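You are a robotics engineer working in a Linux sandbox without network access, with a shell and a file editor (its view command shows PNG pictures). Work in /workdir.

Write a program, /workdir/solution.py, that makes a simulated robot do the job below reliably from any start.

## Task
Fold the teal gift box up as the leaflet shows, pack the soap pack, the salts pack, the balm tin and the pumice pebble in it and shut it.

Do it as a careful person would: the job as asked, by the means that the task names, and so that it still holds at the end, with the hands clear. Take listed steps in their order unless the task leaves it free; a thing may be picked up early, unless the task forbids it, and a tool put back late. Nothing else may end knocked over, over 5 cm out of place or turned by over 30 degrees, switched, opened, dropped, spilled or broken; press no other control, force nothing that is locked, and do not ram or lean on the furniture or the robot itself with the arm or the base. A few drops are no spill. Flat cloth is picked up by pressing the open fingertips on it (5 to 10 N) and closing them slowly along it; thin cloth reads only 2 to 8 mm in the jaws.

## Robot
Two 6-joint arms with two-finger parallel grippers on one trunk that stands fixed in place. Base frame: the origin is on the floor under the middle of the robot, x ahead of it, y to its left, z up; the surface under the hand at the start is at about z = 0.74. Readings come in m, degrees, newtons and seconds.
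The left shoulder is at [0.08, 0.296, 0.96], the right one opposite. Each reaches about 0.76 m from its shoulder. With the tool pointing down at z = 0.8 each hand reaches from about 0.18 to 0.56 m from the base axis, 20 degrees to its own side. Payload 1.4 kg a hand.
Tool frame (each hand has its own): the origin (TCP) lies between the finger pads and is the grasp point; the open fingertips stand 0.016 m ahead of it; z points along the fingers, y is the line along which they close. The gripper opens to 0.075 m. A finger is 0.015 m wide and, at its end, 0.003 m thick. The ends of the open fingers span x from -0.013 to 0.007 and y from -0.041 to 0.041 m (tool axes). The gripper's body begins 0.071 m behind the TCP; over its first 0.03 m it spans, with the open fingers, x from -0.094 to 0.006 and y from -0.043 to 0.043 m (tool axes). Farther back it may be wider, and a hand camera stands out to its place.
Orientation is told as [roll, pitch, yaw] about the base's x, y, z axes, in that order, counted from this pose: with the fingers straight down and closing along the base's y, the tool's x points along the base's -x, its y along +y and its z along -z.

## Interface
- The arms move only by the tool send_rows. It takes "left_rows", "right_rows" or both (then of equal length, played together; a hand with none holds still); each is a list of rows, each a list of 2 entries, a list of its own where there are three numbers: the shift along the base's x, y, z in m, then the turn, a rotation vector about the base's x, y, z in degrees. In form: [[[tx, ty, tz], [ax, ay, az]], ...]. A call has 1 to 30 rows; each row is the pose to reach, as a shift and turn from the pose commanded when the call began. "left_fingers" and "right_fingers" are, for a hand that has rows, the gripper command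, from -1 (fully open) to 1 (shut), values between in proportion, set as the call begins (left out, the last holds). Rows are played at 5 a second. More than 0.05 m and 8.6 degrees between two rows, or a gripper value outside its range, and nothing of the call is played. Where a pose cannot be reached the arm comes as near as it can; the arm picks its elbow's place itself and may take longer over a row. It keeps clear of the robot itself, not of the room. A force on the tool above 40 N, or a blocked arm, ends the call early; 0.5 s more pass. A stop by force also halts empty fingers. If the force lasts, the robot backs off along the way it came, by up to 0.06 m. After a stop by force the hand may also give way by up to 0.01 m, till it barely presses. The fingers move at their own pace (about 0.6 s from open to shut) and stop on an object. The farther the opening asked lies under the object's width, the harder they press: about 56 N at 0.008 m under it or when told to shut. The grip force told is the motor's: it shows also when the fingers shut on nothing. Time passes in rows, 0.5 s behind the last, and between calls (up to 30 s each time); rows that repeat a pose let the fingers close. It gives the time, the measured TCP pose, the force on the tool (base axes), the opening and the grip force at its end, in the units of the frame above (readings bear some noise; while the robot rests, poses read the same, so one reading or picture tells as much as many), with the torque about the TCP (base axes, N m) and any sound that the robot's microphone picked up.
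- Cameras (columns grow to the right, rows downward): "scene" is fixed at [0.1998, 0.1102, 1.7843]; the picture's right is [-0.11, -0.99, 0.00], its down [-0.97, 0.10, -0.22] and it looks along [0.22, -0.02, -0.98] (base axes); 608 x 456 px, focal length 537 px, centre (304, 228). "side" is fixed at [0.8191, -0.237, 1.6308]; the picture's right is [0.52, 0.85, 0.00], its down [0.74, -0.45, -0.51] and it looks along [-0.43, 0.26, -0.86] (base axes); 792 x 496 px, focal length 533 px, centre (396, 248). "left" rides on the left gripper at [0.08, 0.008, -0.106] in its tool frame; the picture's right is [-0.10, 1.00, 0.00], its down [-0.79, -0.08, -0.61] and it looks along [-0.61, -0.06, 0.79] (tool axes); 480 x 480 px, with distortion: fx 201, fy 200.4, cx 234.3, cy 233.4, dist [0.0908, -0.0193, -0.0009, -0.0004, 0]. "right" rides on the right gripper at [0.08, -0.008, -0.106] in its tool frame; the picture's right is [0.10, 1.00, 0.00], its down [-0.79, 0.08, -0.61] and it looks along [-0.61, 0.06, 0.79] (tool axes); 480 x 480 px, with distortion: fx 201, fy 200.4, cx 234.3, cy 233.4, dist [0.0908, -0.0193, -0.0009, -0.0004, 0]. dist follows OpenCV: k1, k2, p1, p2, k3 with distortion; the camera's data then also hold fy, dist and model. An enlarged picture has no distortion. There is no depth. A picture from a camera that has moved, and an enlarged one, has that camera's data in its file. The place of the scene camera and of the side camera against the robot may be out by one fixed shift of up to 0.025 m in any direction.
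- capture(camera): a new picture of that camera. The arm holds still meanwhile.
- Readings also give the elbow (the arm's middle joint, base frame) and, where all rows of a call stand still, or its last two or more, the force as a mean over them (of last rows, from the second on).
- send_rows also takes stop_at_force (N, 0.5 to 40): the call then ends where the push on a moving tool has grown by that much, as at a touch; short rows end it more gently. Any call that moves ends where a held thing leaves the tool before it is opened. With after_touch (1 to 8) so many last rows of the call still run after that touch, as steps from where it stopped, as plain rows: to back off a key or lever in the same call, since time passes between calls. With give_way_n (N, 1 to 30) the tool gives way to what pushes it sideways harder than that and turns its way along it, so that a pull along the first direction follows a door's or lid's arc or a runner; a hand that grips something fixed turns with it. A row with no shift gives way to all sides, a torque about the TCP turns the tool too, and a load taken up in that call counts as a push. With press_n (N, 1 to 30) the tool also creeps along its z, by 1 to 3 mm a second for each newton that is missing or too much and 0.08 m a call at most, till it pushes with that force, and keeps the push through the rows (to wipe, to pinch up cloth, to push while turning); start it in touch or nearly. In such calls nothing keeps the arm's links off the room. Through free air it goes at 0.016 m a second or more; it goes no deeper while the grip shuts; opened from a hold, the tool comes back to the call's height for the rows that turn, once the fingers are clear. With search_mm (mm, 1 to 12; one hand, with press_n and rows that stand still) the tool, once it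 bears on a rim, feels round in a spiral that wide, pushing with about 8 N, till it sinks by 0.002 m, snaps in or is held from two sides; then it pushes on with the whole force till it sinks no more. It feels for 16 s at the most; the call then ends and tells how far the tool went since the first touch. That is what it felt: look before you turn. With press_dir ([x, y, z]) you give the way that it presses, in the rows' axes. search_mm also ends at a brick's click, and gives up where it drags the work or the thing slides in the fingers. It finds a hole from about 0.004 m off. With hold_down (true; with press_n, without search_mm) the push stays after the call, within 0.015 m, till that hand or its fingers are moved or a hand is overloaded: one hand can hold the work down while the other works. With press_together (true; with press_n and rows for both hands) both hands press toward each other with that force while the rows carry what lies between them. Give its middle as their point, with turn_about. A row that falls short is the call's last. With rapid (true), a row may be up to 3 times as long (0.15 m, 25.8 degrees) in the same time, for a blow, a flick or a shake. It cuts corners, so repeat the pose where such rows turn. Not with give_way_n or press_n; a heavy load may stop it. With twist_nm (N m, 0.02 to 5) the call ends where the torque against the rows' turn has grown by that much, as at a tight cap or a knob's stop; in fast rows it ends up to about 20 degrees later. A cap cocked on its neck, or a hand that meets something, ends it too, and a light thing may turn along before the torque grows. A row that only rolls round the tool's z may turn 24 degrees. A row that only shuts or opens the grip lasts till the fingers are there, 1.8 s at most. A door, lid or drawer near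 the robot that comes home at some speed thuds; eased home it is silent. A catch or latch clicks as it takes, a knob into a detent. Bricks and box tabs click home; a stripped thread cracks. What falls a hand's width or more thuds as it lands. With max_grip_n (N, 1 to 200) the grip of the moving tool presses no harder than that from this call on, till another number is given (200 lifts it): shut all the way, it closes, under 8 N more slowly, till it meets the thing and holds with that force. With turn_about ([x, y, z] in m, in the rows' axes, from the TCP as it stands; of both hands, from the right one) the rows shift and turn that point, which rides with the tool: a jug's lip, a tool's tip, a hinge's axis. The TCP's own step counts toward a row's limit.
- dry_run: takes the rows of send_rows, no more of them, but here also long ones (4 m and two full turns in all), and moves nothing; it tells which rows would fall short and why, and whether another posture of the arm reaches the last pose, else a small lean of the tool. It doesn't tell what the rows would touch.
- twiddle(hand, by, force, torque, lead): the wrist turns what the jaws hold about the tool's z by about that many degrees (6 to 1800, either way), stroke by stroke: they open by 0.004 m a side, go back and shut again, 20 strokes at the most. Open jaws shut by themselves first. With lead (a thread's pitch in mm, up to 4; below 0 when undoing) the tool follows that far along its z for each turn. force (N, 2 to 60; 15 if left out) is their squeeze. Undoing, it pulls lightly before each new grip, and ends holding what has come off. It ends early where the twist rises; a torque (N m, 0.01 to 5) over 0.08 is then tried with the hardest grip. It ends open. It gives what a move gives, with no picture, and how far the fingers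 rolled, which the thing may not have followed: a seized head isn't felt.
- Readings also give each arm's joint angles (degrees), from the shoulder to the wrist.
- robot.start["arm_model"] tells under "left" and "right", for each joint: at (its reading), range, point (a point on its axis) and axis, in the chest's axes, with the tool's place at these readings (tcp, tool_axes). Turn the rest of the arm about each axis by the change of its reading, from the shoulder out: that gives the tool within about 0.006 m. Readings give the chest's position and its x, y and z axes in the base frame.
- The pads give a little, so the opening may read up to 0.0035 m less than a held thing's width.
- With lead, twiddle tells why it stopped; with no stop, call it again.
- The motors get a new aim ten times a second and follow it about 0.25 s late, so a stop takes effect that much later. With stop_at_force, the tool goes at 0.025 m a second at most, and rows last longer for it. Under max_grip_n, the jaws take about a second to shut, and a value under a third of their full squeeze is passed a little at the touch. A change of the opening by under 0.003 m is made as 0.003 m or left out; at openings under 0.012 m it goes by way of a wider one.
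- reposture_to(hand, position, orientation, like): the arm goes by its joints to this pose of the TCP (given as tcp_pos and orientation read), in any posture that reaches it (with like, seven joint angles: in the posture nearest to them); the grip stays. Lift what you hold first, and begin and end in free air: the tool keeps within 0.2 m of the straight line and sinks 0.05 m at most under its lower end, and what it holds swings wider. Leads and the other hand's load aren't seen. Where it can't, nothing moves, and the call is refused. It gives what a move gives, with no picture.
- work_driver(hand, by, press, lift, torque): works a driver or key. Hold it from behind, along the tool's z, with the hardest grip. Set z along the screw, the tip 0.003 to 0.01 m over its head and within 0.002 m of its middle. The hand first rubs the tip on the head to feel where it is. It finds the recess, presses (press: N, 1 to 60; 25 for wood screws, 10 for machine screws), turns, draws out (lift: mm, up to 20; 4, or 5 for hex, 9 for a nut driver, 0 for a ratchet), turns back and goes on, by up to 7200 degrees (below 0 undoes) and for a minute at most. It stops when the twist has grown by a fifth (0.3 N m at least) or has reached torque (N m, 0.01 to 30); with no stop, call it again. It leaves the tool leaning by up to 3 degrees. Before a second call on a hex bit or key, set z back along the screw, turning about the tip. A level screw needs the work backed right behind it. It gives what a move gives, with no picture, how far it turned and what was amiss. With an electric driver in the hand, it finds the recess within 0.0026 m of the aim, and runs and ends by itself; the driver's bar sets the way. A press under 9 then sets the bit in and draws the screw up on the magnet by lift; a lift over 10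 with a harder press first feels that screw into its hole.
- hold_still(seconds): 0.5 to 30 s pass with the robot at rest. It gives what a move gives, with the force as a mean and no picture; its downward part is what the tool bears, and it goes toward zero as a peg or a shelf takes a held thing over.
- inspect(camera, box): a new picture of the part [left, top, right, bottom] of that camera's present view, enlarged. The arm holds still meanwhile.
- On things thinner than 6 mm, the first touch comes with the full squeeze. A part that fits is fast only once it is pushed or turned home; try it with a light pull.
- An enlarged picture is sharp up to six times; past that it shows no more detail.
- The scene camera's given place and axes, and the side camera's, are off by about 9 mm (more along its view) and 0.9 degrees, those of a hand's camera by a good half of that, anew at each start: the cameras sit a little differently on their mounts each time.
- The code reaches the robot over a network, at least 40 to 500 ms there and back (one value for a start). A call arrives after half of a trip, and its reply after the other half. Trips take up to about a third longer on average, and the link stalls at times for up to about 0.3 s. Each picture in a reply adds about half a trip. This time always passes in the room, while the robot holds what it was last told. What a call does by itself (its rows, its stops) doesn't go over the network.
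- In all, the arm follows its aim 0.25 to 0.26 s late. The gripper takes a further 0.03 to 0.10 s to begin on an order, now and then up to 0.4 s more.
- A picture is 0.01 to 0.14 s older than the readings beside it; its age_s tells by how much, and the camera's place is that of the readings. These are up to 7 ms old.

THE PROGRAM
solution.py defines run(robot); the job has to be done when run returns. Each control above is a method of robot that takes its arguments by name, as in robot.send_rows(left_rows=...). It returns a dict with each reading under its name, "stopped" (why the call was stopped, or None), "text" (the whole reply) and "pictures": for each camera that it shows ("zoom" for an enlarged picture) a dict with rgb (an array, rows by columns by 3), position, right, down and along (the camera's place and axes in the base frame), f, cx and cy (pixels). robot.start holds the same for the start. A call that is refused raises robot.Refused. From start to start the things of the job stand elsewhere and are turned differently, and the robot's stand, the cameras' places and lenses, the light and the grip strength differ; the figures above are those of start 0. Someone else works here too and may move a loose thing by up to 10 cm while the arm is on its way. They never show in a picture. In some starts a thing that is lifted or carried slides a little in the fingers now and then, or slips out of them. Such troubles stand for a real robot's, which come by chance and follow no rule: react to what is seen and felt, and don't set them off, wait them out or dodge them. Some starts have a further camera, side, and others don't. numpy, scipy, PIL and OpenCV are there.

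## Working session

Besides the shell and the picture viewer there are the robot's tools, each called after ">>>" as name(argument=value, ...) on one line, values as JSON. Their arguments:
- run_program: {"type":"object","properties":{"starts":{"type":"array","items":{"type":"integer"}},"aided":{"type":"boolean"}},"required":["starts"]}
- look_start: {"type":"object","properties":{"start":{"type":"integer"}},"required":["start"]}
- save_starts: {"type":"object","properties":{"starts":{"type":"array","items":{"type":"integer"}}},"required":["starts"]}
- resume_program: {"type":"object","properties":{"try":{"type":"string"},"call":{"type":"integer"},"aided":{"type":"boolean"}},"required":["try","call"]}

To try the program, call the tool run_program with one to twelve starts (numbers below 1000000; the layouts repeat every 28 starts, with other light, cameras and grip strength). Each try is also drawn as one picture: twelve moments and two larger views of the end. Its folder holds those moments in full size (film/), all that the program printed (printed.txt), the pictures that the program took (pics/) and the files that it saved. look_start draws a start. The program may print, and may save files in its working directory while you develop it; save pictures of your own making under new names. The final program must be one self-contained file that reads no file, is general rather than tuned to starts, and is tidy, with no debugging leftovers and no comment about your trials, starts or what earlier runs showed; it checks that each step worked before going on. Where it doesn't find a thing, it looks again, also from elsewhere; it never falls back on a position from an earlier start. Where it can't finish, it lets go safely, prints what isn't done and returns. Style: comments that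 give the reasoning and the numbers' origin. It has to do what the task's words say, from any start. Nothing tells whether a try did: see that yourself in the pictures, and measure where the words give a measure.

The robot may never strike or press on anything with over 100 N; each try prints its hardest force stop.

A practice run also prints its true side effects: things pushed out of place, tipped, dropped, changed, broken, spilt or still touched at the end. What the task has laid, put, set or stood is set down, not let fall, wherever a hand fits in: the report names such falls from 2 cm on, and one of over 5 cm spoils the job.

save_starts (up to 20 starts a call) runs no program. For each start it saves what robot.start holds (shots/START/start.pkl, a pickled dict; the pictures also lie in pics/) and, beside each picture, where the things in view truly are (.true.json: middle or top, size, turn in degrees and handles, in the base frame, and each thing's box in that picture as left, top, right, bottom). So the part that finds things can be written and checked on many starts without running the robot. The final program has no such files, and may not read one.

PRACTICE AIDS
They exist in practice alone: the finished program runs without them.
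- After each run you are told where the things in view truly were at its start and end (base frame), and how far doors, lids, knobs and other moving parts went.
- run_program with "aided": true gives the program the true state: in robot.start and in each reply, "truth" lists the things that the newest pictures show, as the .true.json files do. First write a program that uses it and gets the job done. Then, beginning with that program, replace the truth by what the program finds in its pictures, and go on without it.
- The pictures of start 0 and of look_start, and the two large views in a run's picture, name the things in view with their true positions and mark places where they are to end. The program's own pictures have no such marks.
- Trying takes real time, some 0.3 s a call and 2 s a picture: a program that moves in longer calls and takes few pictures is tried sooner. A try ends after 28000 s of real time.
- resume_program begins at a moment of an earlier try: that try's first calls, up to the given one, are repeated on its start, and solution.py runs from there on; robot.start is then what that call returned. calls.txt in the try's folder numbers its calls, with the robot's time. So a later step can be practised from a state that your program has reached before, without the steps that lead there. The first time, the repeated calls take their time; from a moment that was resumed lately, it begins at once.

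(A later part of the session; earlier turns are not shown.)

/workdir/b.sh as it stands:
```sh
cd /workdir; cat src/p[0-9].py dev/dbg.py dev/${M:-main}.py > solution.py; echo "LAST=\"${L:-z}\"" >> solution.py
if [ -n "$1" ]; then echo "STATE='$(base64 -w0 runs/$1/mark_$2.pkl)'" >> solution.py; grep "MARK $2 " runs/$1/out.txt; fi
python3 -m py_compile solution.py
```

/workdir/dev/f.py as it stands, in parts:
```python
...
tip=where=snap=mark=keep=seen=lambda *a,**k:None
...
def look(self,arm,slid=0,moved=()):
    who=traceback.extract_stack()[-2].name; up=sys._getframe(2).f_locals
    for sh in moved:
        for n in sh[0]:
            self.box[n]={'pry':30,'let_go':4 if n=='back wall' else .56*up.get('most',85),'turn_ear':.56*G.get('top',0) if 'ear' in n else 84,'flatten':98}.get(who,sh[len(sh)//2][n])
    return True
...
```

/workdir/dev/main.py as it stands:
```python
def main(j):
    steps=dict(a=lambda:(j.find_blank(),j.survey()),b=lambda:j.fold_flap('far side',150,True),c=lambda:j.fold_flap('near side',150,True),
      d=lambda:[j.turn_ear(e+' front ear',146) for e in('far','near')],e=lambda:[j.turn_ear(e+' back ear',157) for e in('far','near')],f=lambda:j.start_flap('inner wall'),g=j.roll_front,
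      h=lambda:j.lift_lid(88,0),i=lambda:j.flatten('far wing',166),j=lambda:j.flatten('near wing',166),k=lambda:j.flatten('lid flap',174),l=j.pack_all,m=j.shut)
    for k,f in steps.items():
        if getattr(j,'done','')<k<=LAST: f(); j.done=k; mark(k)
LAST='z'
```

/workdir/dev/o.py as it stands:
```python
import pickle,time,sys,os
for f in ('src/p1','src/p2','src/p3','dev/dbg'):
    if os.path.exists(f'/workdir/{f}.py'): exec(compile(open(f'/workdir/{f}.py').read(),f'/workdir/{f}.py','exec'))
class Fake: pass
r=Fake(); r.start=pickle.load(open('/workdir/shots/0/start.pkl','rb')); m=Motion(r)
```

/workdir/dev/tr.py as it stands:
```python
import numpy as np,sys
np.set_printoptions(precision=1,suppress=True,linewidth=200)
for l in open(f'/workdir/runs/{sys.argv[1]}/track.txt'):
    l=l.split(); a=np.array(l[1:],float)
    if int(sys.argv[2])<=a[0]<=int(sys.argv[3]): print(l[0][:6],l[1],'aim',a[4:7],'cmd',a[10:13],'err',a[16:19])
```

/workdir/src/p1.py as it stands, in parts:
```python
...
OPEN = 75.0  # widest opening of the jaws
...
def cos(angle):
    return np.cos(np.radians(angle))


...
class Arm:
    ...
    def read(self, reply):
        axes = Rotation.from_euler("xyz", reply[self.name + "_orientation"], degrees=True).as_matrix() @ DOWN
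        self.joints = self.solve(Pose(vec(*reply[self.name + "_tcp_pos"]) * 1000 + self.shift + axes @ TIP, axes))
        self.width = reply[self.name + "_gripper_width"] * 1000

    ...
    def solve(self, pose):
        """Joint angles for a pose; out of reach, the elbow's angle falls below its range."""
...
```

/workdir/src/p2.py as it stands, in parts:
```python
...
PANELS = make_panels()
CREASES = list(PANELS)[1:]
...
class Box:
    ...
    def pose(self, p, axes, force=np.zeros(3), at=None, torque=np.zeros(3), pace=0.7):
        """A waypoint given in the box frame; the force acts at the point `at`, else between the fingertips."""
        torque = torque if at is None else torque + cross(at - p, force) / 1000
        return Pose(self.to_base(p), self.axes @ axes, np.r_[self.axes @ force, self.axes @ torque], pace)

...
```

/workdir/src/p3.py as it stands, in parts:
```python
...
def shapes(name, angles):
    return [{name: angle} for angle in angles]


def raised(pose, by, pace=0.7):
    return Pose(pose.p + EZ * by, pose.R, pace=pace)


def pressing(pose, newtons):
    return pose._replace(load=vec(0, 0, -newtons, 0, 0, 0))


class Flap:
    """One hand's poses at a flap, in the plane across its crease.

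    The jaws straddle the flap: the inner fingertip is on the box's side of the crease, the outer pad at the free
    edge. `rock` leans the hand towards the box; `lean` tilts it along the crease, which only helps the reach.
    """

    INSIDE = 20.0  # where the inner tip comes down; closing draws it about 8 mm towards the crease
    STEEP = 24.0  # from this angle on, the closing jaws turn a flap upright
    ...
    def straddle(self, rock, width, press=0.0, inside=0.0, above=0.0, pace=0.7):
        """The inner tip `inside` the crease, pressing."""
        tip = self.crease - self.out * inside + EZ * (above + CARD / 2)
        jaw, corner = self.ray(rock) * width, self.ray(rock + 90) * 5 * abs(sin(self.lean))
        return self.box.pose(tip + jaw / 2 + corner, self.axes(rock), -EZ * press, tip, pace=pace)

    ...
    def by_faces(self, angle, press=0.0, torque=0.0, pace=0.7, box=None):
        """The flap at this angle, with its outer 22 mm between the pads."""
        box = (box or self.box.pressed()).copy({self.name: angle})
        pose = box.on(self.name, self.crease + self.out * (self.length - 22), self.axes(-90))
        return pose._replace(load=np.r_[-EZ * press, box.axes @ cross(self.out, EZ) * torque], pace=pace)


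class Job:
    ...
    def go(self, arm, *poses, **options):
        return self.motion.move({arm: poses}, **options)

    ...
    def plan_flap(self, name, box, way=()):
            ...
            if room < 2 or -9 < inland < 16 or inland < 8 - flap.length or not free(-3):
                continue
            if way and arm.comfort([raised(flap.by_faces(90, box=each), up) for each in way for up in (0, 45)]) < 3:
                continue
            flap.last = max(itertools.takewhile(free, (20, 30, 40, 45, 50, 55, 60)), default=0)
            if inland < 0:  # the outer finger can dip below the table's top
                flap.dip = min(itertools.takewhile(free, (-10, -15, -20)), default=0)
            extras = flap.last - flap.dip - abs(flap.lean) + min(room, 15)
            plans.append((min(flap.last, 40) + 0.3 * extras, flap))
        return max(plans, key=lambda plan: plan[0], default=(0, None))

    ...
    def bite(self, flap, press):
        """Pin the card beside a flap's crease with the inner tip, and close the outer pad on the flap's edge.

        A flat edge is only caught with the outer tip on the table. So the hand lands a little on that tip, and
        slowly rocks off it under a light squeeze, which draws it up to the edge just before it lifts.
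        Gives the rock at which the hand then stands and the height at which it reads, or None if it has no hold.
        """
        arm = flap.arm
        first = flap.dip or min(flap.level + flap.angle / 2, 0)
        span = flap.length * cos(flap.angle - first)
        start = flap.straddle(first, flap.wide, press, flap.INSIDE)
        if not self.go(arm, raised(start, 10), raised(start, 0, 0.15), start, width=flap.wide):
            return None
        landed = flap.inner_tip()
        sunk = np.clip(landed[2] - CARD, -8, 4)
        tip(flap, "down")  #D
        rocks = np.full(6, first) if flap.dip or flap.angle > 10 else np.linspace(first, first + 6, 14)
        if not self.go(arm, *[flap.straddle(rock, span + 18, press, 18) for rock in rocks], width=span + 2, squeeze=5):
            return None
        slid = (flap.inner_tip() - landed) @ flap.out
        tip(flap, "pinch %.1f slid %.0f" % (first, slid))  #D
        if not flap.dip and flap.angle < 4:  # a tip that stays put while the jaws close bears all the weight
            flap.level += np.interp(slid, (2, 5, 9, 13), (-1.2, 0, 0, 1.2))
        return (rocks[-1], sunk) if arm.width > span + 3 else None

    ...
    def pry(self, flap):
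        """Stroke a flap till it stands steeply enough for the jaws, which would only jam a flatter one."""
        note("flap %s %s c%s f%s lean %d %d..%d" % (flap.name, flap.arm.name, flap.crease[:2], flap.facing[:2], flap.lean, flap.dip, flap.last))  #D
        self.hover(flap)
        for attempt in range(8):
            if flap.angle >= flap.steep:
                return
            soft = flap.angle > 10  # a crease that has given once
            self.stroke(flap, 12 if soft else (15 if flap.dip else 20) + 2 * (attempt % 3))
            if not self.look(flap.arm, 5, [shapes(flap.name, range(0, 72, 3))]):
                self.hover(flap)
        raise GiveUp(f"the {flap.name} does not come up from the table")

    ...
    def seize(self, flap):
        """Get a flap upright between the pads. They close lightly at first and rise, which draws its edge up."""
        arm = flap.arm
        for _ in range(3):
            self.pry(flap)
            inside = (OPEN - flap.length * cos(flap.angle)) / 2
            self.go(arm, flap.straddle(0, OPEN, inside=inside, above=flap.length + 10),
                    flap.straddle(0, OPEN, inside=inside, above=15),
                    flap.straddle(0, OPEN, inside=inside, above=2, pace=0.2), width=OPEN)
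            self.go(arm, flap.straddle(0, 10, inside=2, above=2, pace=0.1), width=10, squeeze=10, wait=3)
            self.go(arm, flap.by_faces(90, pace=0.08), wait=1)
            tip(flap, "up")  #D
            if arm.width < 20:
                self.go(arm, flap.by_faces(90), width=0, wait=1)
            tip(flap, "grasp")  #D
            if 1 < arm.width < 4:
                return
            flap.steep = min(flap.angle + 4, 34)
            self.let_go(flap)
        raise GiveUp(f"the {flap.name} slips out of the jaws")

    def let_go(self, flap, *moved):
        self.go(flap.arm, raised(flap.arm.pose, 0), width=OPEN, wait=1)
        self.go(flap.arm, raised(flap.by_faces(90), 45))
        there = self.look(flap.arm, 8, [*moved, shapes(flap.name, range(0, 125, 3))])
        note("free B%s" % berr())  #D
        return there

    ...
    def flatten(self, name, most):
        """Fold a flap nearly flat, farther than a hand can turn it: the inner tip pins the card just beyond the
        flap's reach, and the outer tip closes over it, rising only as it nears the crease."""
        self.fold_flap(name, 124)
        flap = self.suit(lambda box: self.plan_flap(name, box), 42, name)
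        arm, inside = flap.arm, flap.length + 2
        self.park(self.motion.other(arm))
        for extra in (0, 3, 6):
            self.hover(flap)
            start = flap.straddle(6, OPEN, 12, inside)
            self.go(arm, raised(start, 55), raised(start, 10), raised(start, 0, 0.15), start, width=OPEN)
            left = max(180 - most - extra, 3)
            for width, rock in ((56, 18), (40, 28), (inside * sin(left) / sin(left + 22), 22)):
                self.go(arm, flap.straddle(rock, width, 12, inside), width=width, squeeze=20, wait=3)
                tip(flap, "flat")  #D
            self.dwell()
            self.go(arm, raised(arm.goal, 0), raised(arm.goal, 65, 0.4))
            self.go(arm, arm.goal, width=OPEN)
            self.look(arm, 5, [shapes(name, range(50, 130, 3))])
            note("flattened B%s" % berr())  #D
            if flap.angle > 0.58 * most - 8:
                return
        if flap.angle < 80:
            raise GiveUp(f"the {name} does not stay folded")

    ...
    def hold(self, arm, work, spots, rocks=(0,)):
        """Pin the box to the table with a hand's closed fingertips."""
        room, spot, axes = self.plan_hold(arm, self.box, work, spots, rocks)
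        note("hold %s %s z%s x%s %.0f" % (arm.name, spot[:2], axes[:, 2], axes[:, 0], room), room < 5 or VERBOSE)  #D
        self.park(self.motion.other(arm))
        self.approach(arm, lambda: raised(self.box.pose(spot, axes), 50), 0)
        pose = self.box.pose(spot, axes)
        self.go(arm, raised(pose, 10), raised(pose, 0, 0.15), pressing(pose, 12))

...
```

```bash
cd /workdir && python3 dev/tr.py 053_start22 17 36; python3 dev/tr.py 053_start16 17 22; grep -h -B2 -A1 grasp runs/049_start{5,15}/out.txt | grep -v lost | head -40
```

```text
travel 17 aim [65.  46.4 63.1] cmd [ 1.3  0.7 -1. ] err [-0.5  0.3 -0.1]
bite 20 aim [74.2 36.7 68.5] cmd [ 7.8  3.5 -6.9] err [-0.8  1.5 -1.3]
bite 21 aim [63.4 57.4 53.1] cmd [ 4.8  3.8 -3.6] err [ 0.3 -0.2 -1. ]
stroke 22 aim [63.4 57.4 53.1] cmd [-0.7  1.2 -0.9] err [-0.2  0.1 -0.9]
stroke 23 aim [63.4 57.4 53.1] cmd [-1.7  0.7 -1. ] err [-0.3 -0.2 -1. ]
stroke 24 aim [61.7 56.  56.2] cmd [-1.7 -0.9  1. ] err [ 1.   0.2 -0.7]
bite 27 aim [70.1 44.2 63.4] cmd [ 8.4  3.9 -6.6] err [ 0.3  0.2 -1.4]
bite 28 aim [60.8 61.9 49.5] cmd [ 5.5  4.2 -3. ] err [ 0.3  0.2 -1.1]
stroke 29 aim [45.3 96.6 11. ] cmd [5.5 5.  8.3] err [-0.1  0.7  1.5]
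stroke 30 aim [45.3 96.6 11. ] cmd [-0.7  1.3  0.7] err [-0.5  0.6  0.8]
stroke 31 aim [45.3 96.6 11. ] cmd [-1.7  0.7 -1. ] err [-0.9  0.2 -1.6]
stroke 32 aim [42.7 96.  14.3] cmd [-1.7 -0.9  1. ] err [ 0.9  0.3 -1.3]
bite 35 aim [74.2 36.2 68.8] cmd [ 9.1  4.1 -8.2] err [ 0.7 -0.6 -2.4]
bite 36 aim [63.3 57.1 53.3] cmd [ 6.1  4.5 -4.1] err [ 0.5  0.  -1.8]
travel 17 aim [68.1 42.5 69.1] cmd [ 1.3  0.7 -1. ] err [-0.4  0.4 -0.4]
bite 20 aim [80.1 26.5 78.3] cmd [ 7.8  3.5 -7.5] err [ 1.6 -3.2 -0.8]
bite 21 aim [66.  53.6 59.3] cmd [ 4.8  3.8 -3.9] err [ 0.8 -0.9 -1.2]
stroke 22 aim [66.  53.6 59.3] cmd [-0.7  1.2 -0.9] err [-0.1 -0.2 -1.8]
38 pinch -0.7 slid 0 w58 g13 t-2 I(-17 -1) 
39 rock w42 g4 t42 I(-15 0) lf70/8
46 grasp w2 g55 t-2 I(-10 30) lf86/32
48 carried [409.5  58.   -6.2] to [406  50  -6] B[3 0 0] l2/0 lf86/70
--
81 pinch 0.0 slid 5 w57 g6 t-3 I(-12 -3) 
82 rock w41 g8 t51 I(-2 -5) fs77/23
89 grasp w2 g55 t-6 I(-18 4) fs83/40
90 over w2 g54 t37 I(-19 0) fs124/40
--
MARK b 95 T180
96 flap lid flap right c[ -40.  -312.6] f[-1.  0.] lean 0 0..60 lf46/46 fs?/67
101 grasp w2 g55 t-1 I(1 18) lf88/46 fs66/67
103 carried [390.6  49.2 -12.4] to [392  50 -13] B[2 0 0] lf87/88
--
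113 rock w42 g9 t53 I(-8 5) ns71/-0
120 grasp w2 g51 t-1 I(-6 18) ns87/37
121 over w2 g51 t42 I(-16 11) ns131/37
--
206 rock w45 g8 t54 I(-8 -1) wt6/0 iw56/0
216 flap inner wall left c[-15.  146.5] f[-1. -0.] lean 0 0..0 iw?/26 ns66/67
221 grasp w2 g55 t-1 I(-1 35) fw3/0 wt13/0 iw73/25
222 front up l p[-18  94  86] e[-3 12 -5] w2.1 g55 F[-13   4  -3] B[ 4  3 -1] fw75/0 wt3/0 iw32/25 ffe82/78 nfe82/77
--
36 pinch 0.0 slid 2 w45 g7 t-1 I(-6 -2) 
37 rock w36 g6 t54 I(-5 -1) lf68/18
44 grasp w2 g50 t-1 I(-1 30) lf88/36
46 carried [419.6  42.4  -6.5] to [406  50  -6] B[-11   2   1] lf88/88
--
82 pinch 0.0 slid 8 w52 g2 t-2 I(-9 1) fs23/22
83 rock w39 g9 t52 I(-1 1) fs80/22
90 grasp w2 g50 t-5 I(-11 7) fs84/44
91 over w2 g50 t40 I(-11 2) fs129/44
--
MARK b 96 T189
97 flap lid flap right c[   0.  -312.6] f[-1.  0.] lean 0 0..55 lf51/51 fs?/70
102 grasp w2 g50 t0 I(4 18) l2/0 lf87/51 fs69/70
104 carried [415.2  43.3 -12.4] to [420  50 -13] B[-12   2   0] lf86/88
--
115 pinch -20.0 slid 1 w63 g9 t-22 I(-19 0) 
```

```bash
cd /workdir && git init -q 2>/dev/null; printf 'runs\nshots\npics\nstart0\n__pycache__\n' > .gitignore; git add -A >/dev/null 2>&1; git -c user.name=a -c user.email=a@b commit -qm wip; sed -n '/    def seize/,/    def let_go/p' runs/049_start5/solution.py; sed -n '/    def bite/,/    def hover/p' runs/049_start5/solution.py | grep -v '^\s*#'; grep -A8 '^81 rock' runs/053_start16/out.txt; grep -c . runs/053_start16/track.txt; python3 dev/tr.py 053_start16 82 92
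```

```text
    def seize(self, flap):
        """Get a flap upright between the pads. Gives how far the fingertips are from its crease."""
        arm = flap.arm
        for _ in range(3):
            self.pry(flap)
            inside, height = (OPEN - flap.length * cos(flap.angle)) / 2, flap.length * sin(flap.angle)
            self.go(arm, flap.straddle(0, OPEN, inside=inside, above=20),
                    flap.straddle(0, OPEN, inside=inside, above=3, pace=0.3), width=OPEN)
            self.go(arm, flap.by_faces(90, max(flap.length - height - 2, 16), pace=0.25), width=0, wait=2)
            tip(flap, "grasp")  #D
            if 1 < arm.width < 6:
                return arm.pose.p[2] - flap.by_faces(90, 0).p[2]
            flap.steep = min(flap.angle + 4, 34)
            self.let_go(flap)
        raise GiveUp(f"the {flap.name} slips out of the jaws")

    def let_go(self, flap):
    def bite(self, flap, press):
        """Pin the card beside a flap's crease with the inner tip, and squeeze the flap's edge with the outer pad.

        Gives the rock at which the hand stands and the height at which it reads, or None if it has no hold.
        The squeeze is the most that the inner tip's friction holds: if that tip slides, the edge is shaken off.
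        """
        arm = flap.arm
        rock = flap.dip or min(flap.level + flap.angle / 2, 0)
        span = flap.length * cos(flap.angle - rock)
        start = flap.straddle(rock, flap.wide, press, flap.INSIDE)
        if not self.go(arm, raised(start, 10), raised(start, 0, 0.15), start, width=flap.wide):
            return None
        landed = flap.inner_tip()
        sunk = np.clip(landed[2] - CARD, -8, 4)
        tip(flap, "down")  #D
        for _ in range(3):
            if not self.go(arm, flap.straddle(rock, span + 12, press, 12, sunk), width=span + 2, squeeze=0.6 * press, wait=6):
                return None
            slid = (flap.inner_tip() - landed) @ flap.out
            tip(flap, "pinch %.1f slid %.0f" % (rock, slid))  #D
            holds = arm.width > span + 4
            if flap.dip or flap.angle > 4:
                return rock, sunk
            if holds and slid > 3:
                return rock, sunk
            rock = flap.level = flap.level + (1 if slid > 14 else -1.2)
            if not holds:
                break
        return None

    def stroke(self, flap, press):
        """Bend a flap up from the table: the hand rocks about its inner tip and takes the edge along by friction."""
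        arm, hold = flap.arm, self.bite(flap, press)
        if hold:
            first, sunk = hold
            span = flap.length * cos(flap.angle - first)
            short = flap.angle - flap.dip < 4 and flap.name != "inner wall"  # which has two creases to bend
            swing = 25 if short else min(min(flap.last, 55) - first, 80 - flap.angle)
            self.go(arm, *[flap.straddle(first + rock, span + inside, press, inside, sunk)
                           for rock in np.linspace(0, swing, 1 + int(swing / 4.5))
                           for inside in [np.interp(rock, (15, 30), (12, 0))]], width=span - 12, squeeze=0.6 * press)
            tip(flap, "rock")  #D
        if arm.load.any():  # unload before opening, or the hand would drop onto the table
            self.go(arm, pressing(arm.goal, 3))
        self.go(arm, raised(arm.goal, 0), width=flap.wide, wait=1)
        self.go(arm, raised(arm.goal, 20))

    def hover(self, flap):
81 rock w36 g8 t53 I(-3 -3) lf68/8
89 up w22 g0 t0 I(-7 19) lf36/35 fbe-19/2
89 grasp w22 g0 t0 I(-7 19) 
93 free B[ 7 -6  0] fbe-19/1
93 flap lid flap right c[ -40.  -312.6] f[-1.  0.] lean 0 0..60 
99 up w23 g0 t-0 I(-11 19) 
99 grasp w23 g0 t-0 I(-11 19) 
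103 free B[ 7 -5  0] 
103 flap lid flap right c[ -40.  -312.6] f[-1.  0.] lean 0 0..60 
73
stroke 82 aim [59.3 88.2 71. ] cmd [ 1.8 -0.9 -2. ] err [-1.   0.8  0.7]
stroke 83 aim [59.3 88.2 71. ] cmd [ 1.3 -0.9  1. ] err [-0.8  0.3  3.3]
stroke 84 aim [56.3 88.8 73.5] cmd [-1.7  0.7  1. ] err [-0.4  1.5  0.8]
seize 87 aim [ 27.8 124.4  25.3] cmd [ 1.3  0.7 -1. ] err [-0.1  0.2  0.3]
seize 88 aim [ 28.3 123.5  25.7] cmd [ 1.3 -0.9  1. ] err [-0.4  0.2  0.5]
seize 89 aim [ 26.  122.6  28.9] cmd [-1.7 -0.9  1. ] err [-0.8  0.3  0.4]
let_go 90 aim [ 25.3 122.9  29.2] cmd [-1.7  0.5  1. ] err [-1.   0.4  0.2]
let_go 91 aim [ 19.4 119.3  38.8] cmd [-1.7 -0.9  1. ] err [-1.3  0.2 -1. ]bash: git: command not found
```

```bash
cd /workdir && rm -f .gitignore && mkdir -p bak && cp -r src bak/src_053 && python3 - <<'EOF'
s=open('src/p3.py').read()
def rep(a,b):
    global s
    assert s.count(a)==1,(s.count(a),a)
    s=s.replace(a,b)
rep('''class Flap:''','''def landing(pose):
    """Waypoints down to a pose that presses. The tips touch first and take the load next, for joints that are
    wound up in the air would swing them aside."""
    return raised(pose, 12, 0.35), raised(pose, -6, 0.13), pressing(pose, -0.6 * pose.load[2]), pose


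class Flap:''')
rep('''        first = flap.dip or min(flap.level + flap.angle / 2, 0)
        span = flap.length * cos(flap.angle - first)
        start = flap.straddle(first, flap.wide, press, flap.INSIDE)
        if not self.go(arm, raised(start, 10), raised(start, 0, 0.15), start, width=flap.wide):
            return None
''','''        first = flap.dip or min(flap.level + flap.angle / 2, -1.5)
        span = flap.length * cos(flap.angle - first)
        if not self.go(arm, *landing(flap.straddle(first, flap.wide, press, flap.INSIDE)), width=flap.wide):
            return None
''')
rep('flap.dip or flap.angle > 10 else','flap.dip or flap.angle > 17 else')
rep('soft = flap.angle > 10  # a crease that has given once','soft = flap.angle > 17  # a crease that has been bent well past its limit')
rep('''            self.go(arm, flap.straddle(0, 10, inside=2, above=2, pace=0.1), width=10, squeeze=10, wait=3)
            self.go(arm, flap.by_faces(90, pace=0.08), wait=1)
            tip(flap, "up")  #D
            if arm.width < 20:
                self.go(arm, flap.by_faces(90), width=0, wait=1)
''','''            self.go(arm, flap.straddle(0, 10, inside=2, above=14, pace=0.15), width=10, wait=3)
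            tip(flap, "up")  #D
            self.go(arm, flap.by_faces(90, pace=0.1), wait=1)
            self.go(arm, flap.by_faces(90), width=0, wait=3)
''')
rep('''"""Get a flap upright between the pads. They close lightly at first and rise, which draws its edge up."""''','''"""Get a flap upright between the pads. They close loosely at first, so that they can still slide up it."""''')
rep('''        there = self.look(flap.arm, 8, [*moved, shapes(flap.name, range(0, 125, 3))])
''','''        ears = [shapes(name, range(-40, 5, 4)) for name in CREASES if PANELS[name].parent == flap.name]
        there = self.look(flap.arm, 8, [*moved, shapes(flap.name, range(0, 125, 3)), *ears])
''')
rep('''            plans.append((min(flap.last, 40) + 0.3 * extras, flap))''','''            stretch = max(55 - arm.solve(flap.straddle(0, flap.wide))[2], 0)  # a straight arm doesn't land truly
            plans.append((min(flap.last, 40) + 0.3 * extras - stretch, flap))''')
rep('''            self.go(arm, raised(start, 55), raised(start, 10), raised(start, 0, 0.15), start, width=OPEN)''','''            self.go(arm, raised(start, 55), *landing(start), width=OPEN)''')
rep('''        pose = self.box.pose(spot, axes)
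        self.go(arm, raised(pose, 10), raised(pose, 0, 0.15), pressing(pose, 12))''','''        self.go(arm, *landing(pressing(self.box.pose(spot, axes), 12)))''')
open('src/p3.py','w').write(s)
EOF
cat > dev/rep.py <<'EOF'
class F:
    def __init__(s,p): s.p='/workdir/src/%s.py'%p; s.s=open(s.p).read()
    def __call__(s,a,b):
        assert s.s.count(a)==1,(s.s.count(a),a)
        s.s=s.s.replace(a,b); open(s.p,'w').write(s.s)
    def between(s,a,b,new):
        i=s.s.index(a); k=s.s.index(b,i) if b else len(s.s); s.s=s.s[:i]+new+s.s[k:]; open(s.p,'w').write(s.s)
EOF
(python3 dev/f.py 0 5 & python3 dev/f.py 16 22; wait) | cut -c1-200; L=g ./b.sh
```

```text
16 ok 242.0 [406.  50.   0.] T560  far side(406, 85, -6) near wing(406, 50, 0)
   !! ['rf:27', 'roll_front:601'] slack 18 clear -7
22 ok 258 [406.  50.  -6.] T547  far wing(406, 50, -6)
0 ok 202 [406.  50.  -6.] T541  inner wall(406, 85, -6) lid(406, 50, -6)
5 ok 257 [406.  50.  -6.] T585  far side(406, 50, 0) near side(392, 50, -13) lid(406, 50, -6)
```

>>> run_program(starts=[0,5,16,22], aided=true)

```text
start 0: the program ran to its end; ended at 679 s after 280 calls; force stops 0; side effects: gift box is still touched; picture: runs/054_start0/film.png
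truly, at the start (base frame, m): teal gift box middle [0.386, 0.062, 0.741], turned -159.0 degrees; soap pack middle [0.326, 0.433, 0.751], turned -120.0 degrees; teal gift box inside top [0.387, 0.061, 0.743], turned -159.0 degrees; salts pack middle [0.531, -0.302, 0.751], turned -141.0 degrees; balm tin middle [0.316, -0.292, 0.75], turned 1.0 degrees; pumice pebble middle [0.446, 0.416, 0.751], turned 67.0 degrees; teal gift box inner wall middle [0.325, 0.221, 0.741], turned to 0.0 degrees (shut 90.0, open 0.0); teal gift box right back ear middle [0.311, -0.091, 0.741], turned to 0.0 degrees (shut 90.0, open 0.0); teal gift box wall top middle [0.335, 0.196, 0.741], turned to -0.0 degrees (shut 90.0, open 0.0); teal gift box front wall middle [0.344, 0.17, 0.741], turned to -0.0 degrees (shut 90.0, open 0.0); teal gift box right lid wing middle [0.361, -0.194, 0.741], turned to 0.0 degrees (shut 90.0, open 0.0); teal gift box back wall middle [0.428, -0.046, 0.741], turned to -0.0 degrees (shut 90.0, open 0.0); teal gift box right side middle [0.269, 0.017, 0.741], turned to 0.0 degrees (shut 90.0, open 0.0); teal gift box left front ear middle [0.461, 0.217, 0.741], turned to -0.0 degrees (shut 90.0, open 0.0); teal gift box right front ear middle [0.227, 0.126, 0.741], turned to -0.0 degrees (shut 90.0, open 0.0); teal gift box lid middle [0.468, -0.149, 0.741], turned to 0.0 degrees (shut 90.0, open 0.0)
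truly, at the end (base frame, m): teal gift box middle [0.466, 0.115, 0.741], turned 155.0 degrees; soap pack middle [0.326, 0.433, 0.751], turned -120.0 degrees; teal gift box inside top [0.465, 0.113, 0.743], turned 155.0 degrees; salts pack middle [0.53, -0.307, 0.751], turned -146.0 degrees; balm tin middle [0.316, -0.292, 0.75], turned 1.0 degrees; pumice pebble middle [0.446, 0.416, 0.751], turned 67.0 degrees; teal gift box right back ear middle [0.359, 0.068, 0.767], turned to 92.3 degrees (shut 90.0, open 0.0); teal gift box inner wall middle [0.523, 0.236, 0.794], turned to 61.7 degrees (shut 90.0, open 0.0); teal gift box back wall middle [0.416, 0.01, 0.741], turned to 0.0 degrees (shut 90.0, open 0.0); teal gift box right side middle [0.372, 0.159, 0.766], turned to 85.6 degrees (shut 90.0, open 0.0); teal gift box left back ear middle [0.496, 0.005, 0.765], turned to 93.8 degrees (shut 90.0, open 0.0); teal gift box wall top middle [0.523, 0.237, 0.769], turned to 5.6 degrees (shut 90.0, open 0.0); teal gift box right front ear middle [0.437, 0.228, 0.768], turned to 86.4 degrees (shut 90.0, open 0.0); teal gift box front wall middle [0.513, 0.216, 0.754], turned to 31.3 degrees (shut 90.0, open 0.0); teal gift box left side middle [0.558, 0.071, 0.766], turned to 90.0 degrees (shut 90.0, open 0.0); teal gift box left front ear middle [0.569, 0.165, 0.766], turned to 86.7 degrees (shut 90.0, open 0.0)
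truly, parts that move: teal gift box inner wall turns from 90 (shut) to 0 (open) degrees: 0 at the start, 0 to 106.7 on the way, 61.7 at the end; teal gift box right back ear turns from 90 (shut) to 0 (open) degrees: 0 at the start, -14.7 to 154.5 on the way, 92.3 at the end; teal gift box wall top turns from 90 (shut) to 0 (open) degrees: -0 at the start, -0.3 to 16.3 on the way, 5.6 at the end; teal gift box front wall turns from 90 (shut) to 0 (open) degrees: -0 at the start, -2.1 to 65.4 on the way, 31.3 at the end; teal gift box right lid wing turns from 90 (shut) to 0 (open) degrees: 0 at the start, 0 to 0.2 on the way, 0.2 at the end; teal gift box back wall turns from 90 (shut) to 0 (open) degrees: -0 at the start, -1.2 to 0.8 on the way, 0 at the end; teal gift box right side turns from 90 (shut) to 0 (open) degrees: 0 at the start, 0 to 142.9 on the way, 85.6 at the end; teal gift box left front ear turns from 90 (shut) to 0 (open) degrees: -0 at the start, -41.6 to 145 on the way, 86.7 at the end

start 5: the program ran to its end; ended at 627 s after 288 calls; force stops 1, the hardest at 40 N; side effects: gift box is still touched; picture: runs/054_start5/film.png
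truly, at the start (base frame, m): teal gift box middle [0.491, 0.063, 0.741], turned 160.0 degrees; soap pack middle [0.351, 0.33, 0.751], turned -59.0 degrees; teal gift box inside top [0.49, 0.061, 0.743], turned 160.0 degrees; salts pack middle [0.509, -0.359, 0.751], turned -1.0 degrees; balm tin middle [0.416, -0.412, 0.75], turned 127.0 degrees; pumice pebble middle [0.503, 0.363, 0.751], turned -136.0 degrees; teal gift box right lid wing middle [0.305, -0.114, 0.741], turned to 0.0 degrees (shut 90.0, open 0.0); teal gift box lid middle [0.415, -0.15, 0.741], turned to 0.0 degrees (shut 90.0, open 0.0); teal gift box right back ear middle [0.334, -0.003, 0.741], turned to 0.0 degrees (shut 90.0, open 0.0); teal gift box lid flap middle [0.379, -0.25, 0.741], turned to 0.0 degrees (shut 90.0, open 0.0); teal gift box right side middle [0.373, 0.105, 0.741], turned to 0.0 degrees (shut 90.0, open 0.0); teal gift box back wall middle [0.452, -0.046, 0.741], turned to -0.0 degrees (shut 90.0, open 0.0); teal gift box right front ear middle [0.412, 0.216, 0.741], turned to -0.0 degrees (shut 90.0, open 0.0); teal gift box left lid wing middle [0.523, -0.192, 0.741], turned to 0.0 degrees (shut 90.0, open 0.0); teal gift box front wall middle [0.53, 0.172, 0.741], turned to -0.0 degrees (shut 90.0, open 0.0); teal gift box left back ear middle [0.57, -0.088, 0.741], turned to 0.0 degrees (shut 90.0, open 0.0)
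truly, at the end (base frame, m): teal gift box middle [0.396, 0.049, 0.741], turned 172.0 degrees; soap pack middle [0.351, 0.33, 0.751], turned -59.0 degrees; teal gift box inside top [0.396, 0.048, 0.743], turned 172.0 degrees; salts pack middle [0.509, -0.359, 0.751], turned -1.0 degrees; balm tin middle [0.416, -0.412, 0.75], turned 127.0 degrees; pumice pebble middle [0.503, 0.363, 0.751], turned -136.0 degrees; teal gift box right back ear middle [0.308, -0.027, 0.768], turned to 92.4 degrees (shut 90.0, open 0.0); teal gift box inner wall middle [0.419, 0.218, 0.742], turned to 0.9 degrees (shut 90.0, open 0.0); teal gift box wall top middle [0.415, 0.191, 0.742], turned to 0.7 degrees (shut 90.0, open 0.0); teal gift box right side middle [0.293, 0.063, 0.766], turned to 84.9 degrees (shut 90.0, open 0.0); teal gift box back wall middle [0.381, -0.066, 0.741], turned to 0.0 degrees (shut 90.0, open 0.0); teal gift box front wall middle [0.411, 0.164, 0.741], turned to -0.0 degrees (shut 90.0, open 0.0); teal gift box right front ear middle [0.334, 0.149, 0.768], turned to 85.2 degrees (shut 90.0, open 0.0); teal gift box left back ear middle [0.459, -0.047, 0.766], turned to 93.2 degrees (shut 90.0, open 0.0); teal gift box left front ear middle [0.481, 0.129, 0.767], turned to 86.7 degrees (shut 90.0, open 0.0); teal gift box left side middle [0.497, 0.036, 0.766], turned to 88.0 degrees (shut 90.0, open 0.0)
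truly, parts that move: teal gift box right lid wing turns from 90 (shut) to 0 (open) degrees: 0 at the start, 0 to 0.4 on the way, 0.3 at the end; teal gift box lid turns from 90 (shut) to 0 (open) degrees: 0 at the start, -0.7 to 2.7 on the way, -0 at the end; teal gift box right back ear turns from 90 (shut) to 0 (open) degrees: 0 at the start, -27.8 to 154.7 on the way, 92.4 at the end; teal gift box lid flap turns from 90 (shut) to 0 (open) degrees: 0 at the start, 0 to 87.4 on the way, 49.8 at the end; teal gift box right side turns from 90 (shut) to 0 (open) degrees: 0 at the start, 0 to 147.8 on the way, 84.9 at the end; teal gift box back wall turns from 90 (shut) to 0 (open) degrees: -0 at the start, -1.7 to 2 on the way, 0 at the end; teal gift box right front ear turns from 90 (shut) to 0 (open) degrees: -0 at the start, -27.8 to 143.2 on the way, 85.2 at the end; teal gift box left lid wing turns from 90 (shut) to 0 (open) degrees: 0 at the start, 0 to 0.3 on the way, 0.3 at the end

start 16: the program ran to its end; ended at 781 s after 310 calls; force stops 1, the hardest at 40 N; side effects: gift box is still touched; picture: runs/054_start16/film.png
truly, at the start (base frame, m): teal gift box middle [0.427, 0.098, 0.741], turned 172.0 degrees; soap pack middle [0.433, 0.443, 0.751], turned -97.0 degrees; teal gift box inside top [0.427, 0.097, 0.743], turned 172.0 degrees; salts pack middle [0.536, -0.265, 0.751], turned 126.0 degrees; balm tin middle [0.386, -0.313, 0.75], turned -168.0 degrees; pumice pebble middle [0.523, 0.4, 0.751], turned -26.0 degrees; teal gift box right front ear middle [0.318, 0.231, 0.741], turned to -0.0 degrees (shut 90.0, open 0.0); teal gift box right lid wing middle [0.282, -0.114, 0.741], turned to 0.0 degrees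 (shut 90.0, open 0.0); teal gift box lid middle [0.398, -0.126, 0.741], turned to 0.0 degrees (shut 90.0, open 0.0); teal gift box right back ear middle [0.288, 0.0, 0.741], turned to 0.0 degrees (shut 90.0, open 0.0); teal gift box back wall middle [0.412, -0.017, 0.741], turned to -0.0 degrees (shut 90.0, open 0.0); teal gift box right side middle [0.303, 0.115, 0.741], turned to 0.0 degrees (shut 90.0, open 0.0); teal gift box front wall middle [0.442, 0.213, 0.741], turned to -0.0 degrees (shut 90.0, open 0.0); teal gift box wall top middle [0.446, 0.24, 0.741], turned to -0.0 degrees (shut 90.0, open 0.0); teal gift box inner wall middle [0.449, 0.267, 0.741], turned to 0.0 degrees (shut 90.0, open 0.0); teal gift box lid flap middle [0.384, -0.231, 0.741], turned to 0.0 degrees (shut 90.0, open 0.0)
truly, at the end (base frame, m): teal gift box middle [0.409, 0.102, 0.742], turned 168.0 degrees; soap pack middle [0.433, 0.443, 0.751], turned -97.0 degrees; teal gift box inside top [0.409, 0.1, 0.743], turned 168.0 degrees; salts pack middle [0.536, -0.265, 0.751], turned 126.0 degrees; balm tin middle [0.386, -0.313, 0.75], turned -168.0 degrees; pumice pebble middle [0.523, 0.4, 0.751], turned -26.0 degrees; teal gift box right back ear middle [0.316, 0.032, 0.768], turned to 92.4 degrees (shut 90.0, open 0.0); teal gift box right side middle [0.308, 0.123, 0.766], turned to 84.3 degrees (shut 90.0, open 0.0); teal gift box back wall middle [0.386, -0.012, 0.742], turned to -0.0 degrees (shut 90.0, open 0.0); teal gift box front wall middle [0.433, 0.214, 0.75], turned to 20.0 degrees (shut 90.0, open 0.0); teal gift box right front ear middle [0.355, 0.207, 0.768], turned to 83.3 degrees (shut 90.0, open 0.0); teal gift box inner wall middle [0.441, 0.251, 0.782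], turned to 43.7 degrees (shut 90.0, open 0.0); teal gift box wall top middle [0.438, 0.239, 0.759], turned to 1.4 degrees (shut 90.0, open 0.0); teal gift box left front ear middle [0.5, 0.175, 0.767], turned to 85.2 degrees (shut 90.0, open 0.0); teal gift box left back ear middle [0.465, -0.002, 0.767], turned to 85.3 degrees (shut 90.0, open 0.0); teal gift box left side middle [0.51, 0.081, 0.766], turned to 87.4 degrees (shut 90.0, open 0.0)
truly, parts that move: teal gift box right front ear turns from 90 (shut) to 0 (open) degrees: -0 at the start, -27.8 to 140.4 on the way, 83.3 at the end; teal gift box right lid wing turns from 90 (shut) to 0 (open) degrees: 0 at the start, 0 to 0.9 on the way, 0.8 at the end; teal gift box lid turns from 90 (shut) to 0 (open) degrees: 0 at the start, -0.1 to 0.6 on the way, 0 at the end; teal gift box right back ear turns from 90 (shut) to 0 (open) degrees: 0 at the start, -27.8 to 155.1 on the way, 92.4 at the end; teal gift box back wall turns from 90 (shut) to 0 (open) degrees: -0 at the start, -0.7 to 0.4 on the way, -0 at the end; teal gift box right side turns from 90 (shut) to 0 (open) degrees: 0 at the start, 0 to 147.6 on the way, 84.3 at the end; teal gift box front wall turns from 90 (shut) to 0 (open) degrees: -0 at the start, -1.8 to 49.5 on the way, 20 at the end; teal gift box wall top turns from 90 (shut) to 0 (open) degrees: -0 at the start, -0.1 to 7.4 on the way, 1.4 at the end

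start 22: the program ran to its end; ended at 141 s after 82 calls; force stops 0; side effects: none; picture: runs/054_start22/film.png
truly, at the start (base frame, m): teal gift box middle [0.43, 0.069, 0.741], turned -173.0 degrees; soap pack middle [0.377, 0.339, 0.751], turned -71.0 degrees; teal gift box inside top [0.43, 0.067, 0.743], turned -173.0 degrees; salts pack middle [0.491, -0.369, 0.751], turned -45.0 degrees; balm tin middle [0.377, -0.358, 0.75], turned -64.0 degrees; pumice pebble middle [0.473, 0.397, 0.751], turned 128.0 degrees; teal gift box right front ear middle [0.29, 0.169, 0.741], turned to -0.0 degrees (shut 90.0, open 0.0); teal gift box right side middle [0.305, 0.053, 0.741], turned to 0.0 degrees (shut 90.0, open 0.0); teal gift box front wall middle [0.415, 0.184, 0.741], turned to -0.0 degrees (shut 90.0, open 0.0); teal gift box wall top middle [0.411, 0.211, 0.741], turned to -0.0 degrees (shut 90.0, open 0.0); teal gift box right back ear middle [0.32, -0.061, 0.741], turned to 0.0 degrees (shut 90.0, open 0.0); teal gift box inner wall middle [0.408, 0.238, 0.741], turned to 0.0 degrees (shut 90.0, open 0.0); teal gift box right lid wing middle [0.344, -0.173, 0.741], turned to 0.0 degrees (shut 90.0, open 0.0); teal gift box back wall middle [0.445, -0.046, 0.741], turned to -0.0 degrees (shut 90.0, open 0.0); teal gift box left front ear middle [0.539, 0.202, 0.741], turned to -0.0 degrees (shut 90.0, open 0.0); teal gift box lid middle [0.459, -0.155, 0.741], turned to 0.0 degrees (shut 90.0, open 0.0)
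truly, at the end (base frame, m): teal gift box middle [0.42, 0.061, 0.742], turned -171.0 degrees; soap pack middle [0.377, 0.339, 0.751], turned -71.0 degrees; teal gift box inside top [0.421, 0.059, 0.743], turned -171.0 degrees; salts pack middle [0.491, -0.369, 0.751], turned -45.0 degrees; balm tin middle [0.377, -0.358, 0.75], turned -64.0 degrees; pumice pebble middle [0.473, 0.397, 0.751], turned 128.0 degrees; teal gift box left front ear middle [0.527, 0.196, 0.742], turned to 0.0 degrees (shut 90.0, open 0.0); teal gift box left side middle [0.545, 0.08, 0.742], turned to 0.0 degrees (shut 90.0, open 0.0); teal gift box front wall middle [0.403, 0.175, 0.742], turned to 0.0 degrees (shut 90.0, open 0.0); teal gift box wall top middle [0.399, 0.202, 0.742], turned to -0.0 degrees (shut 90.0, open 0.0); teal gift box inner wall middle [0.395, 0.229, 0.742], turned to -0.0 degrees (shut 90.0, open 0.0); teal gift box left back ear middle [0.562, -0.034, 0.742], turned to 0.0 degrees (shut 90.0, open 0.0); teal gift box back wall middle [0.438, -0.054, 0.742], turned to -0.0 degrees (shut 90.0, open 0.0); teal gift box right front ear middle [0.279, 0.158, 0.742], turned to 0.0 degrees (shut 90.0, open 0.0); teal gift box right side middle [0.296, 0.042, 0.742], turned to 0.0 degrees (shut 90.0, open 0.0); gift box leaflet middle [0.796, 0.033, 0.873], turned -91.0 degrees
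truly, parts that move: teal gift box right front ear turns from 90 (shut) to 0 (open) degrees: -0 at the start, -0 to -0 on the way, 0 at the end; teal gift box right side turns from 90 (shut) to 0 (open) degrees: 0 at the start, 0 to 0 on the way, 0 at the end; teal gift box front wall turns from 90 (shut) to 0 (open) degrees: -0 at the start, -0 to -0 on the way, 0 at the end; teal gift box wall top turns from 90 (shut) to 0 (open) degrees: -0 at the start, -0 to -0 on the way, -0 at the end; teal gift box right back ear turns from 90 (shut) to 0 (open) degrees: 0 at the start, 0 to 0 on the way, 0 at the end; teal gift box inner wall turns from 90 (shut) to 0 (open) degrees: 0 at the start, 0 to 0 on the way, -0 at the end; teal gift box right lid wing turns from 90 (shut) to 0 (open) degrees: 0 at the start, 0 to 0 on the way, 0 at the end; teal gift box back wall turns from 90 (shut) to 0 (open) degrees: -0 at the start, -0 to -0 on the way, -0 at the end
```

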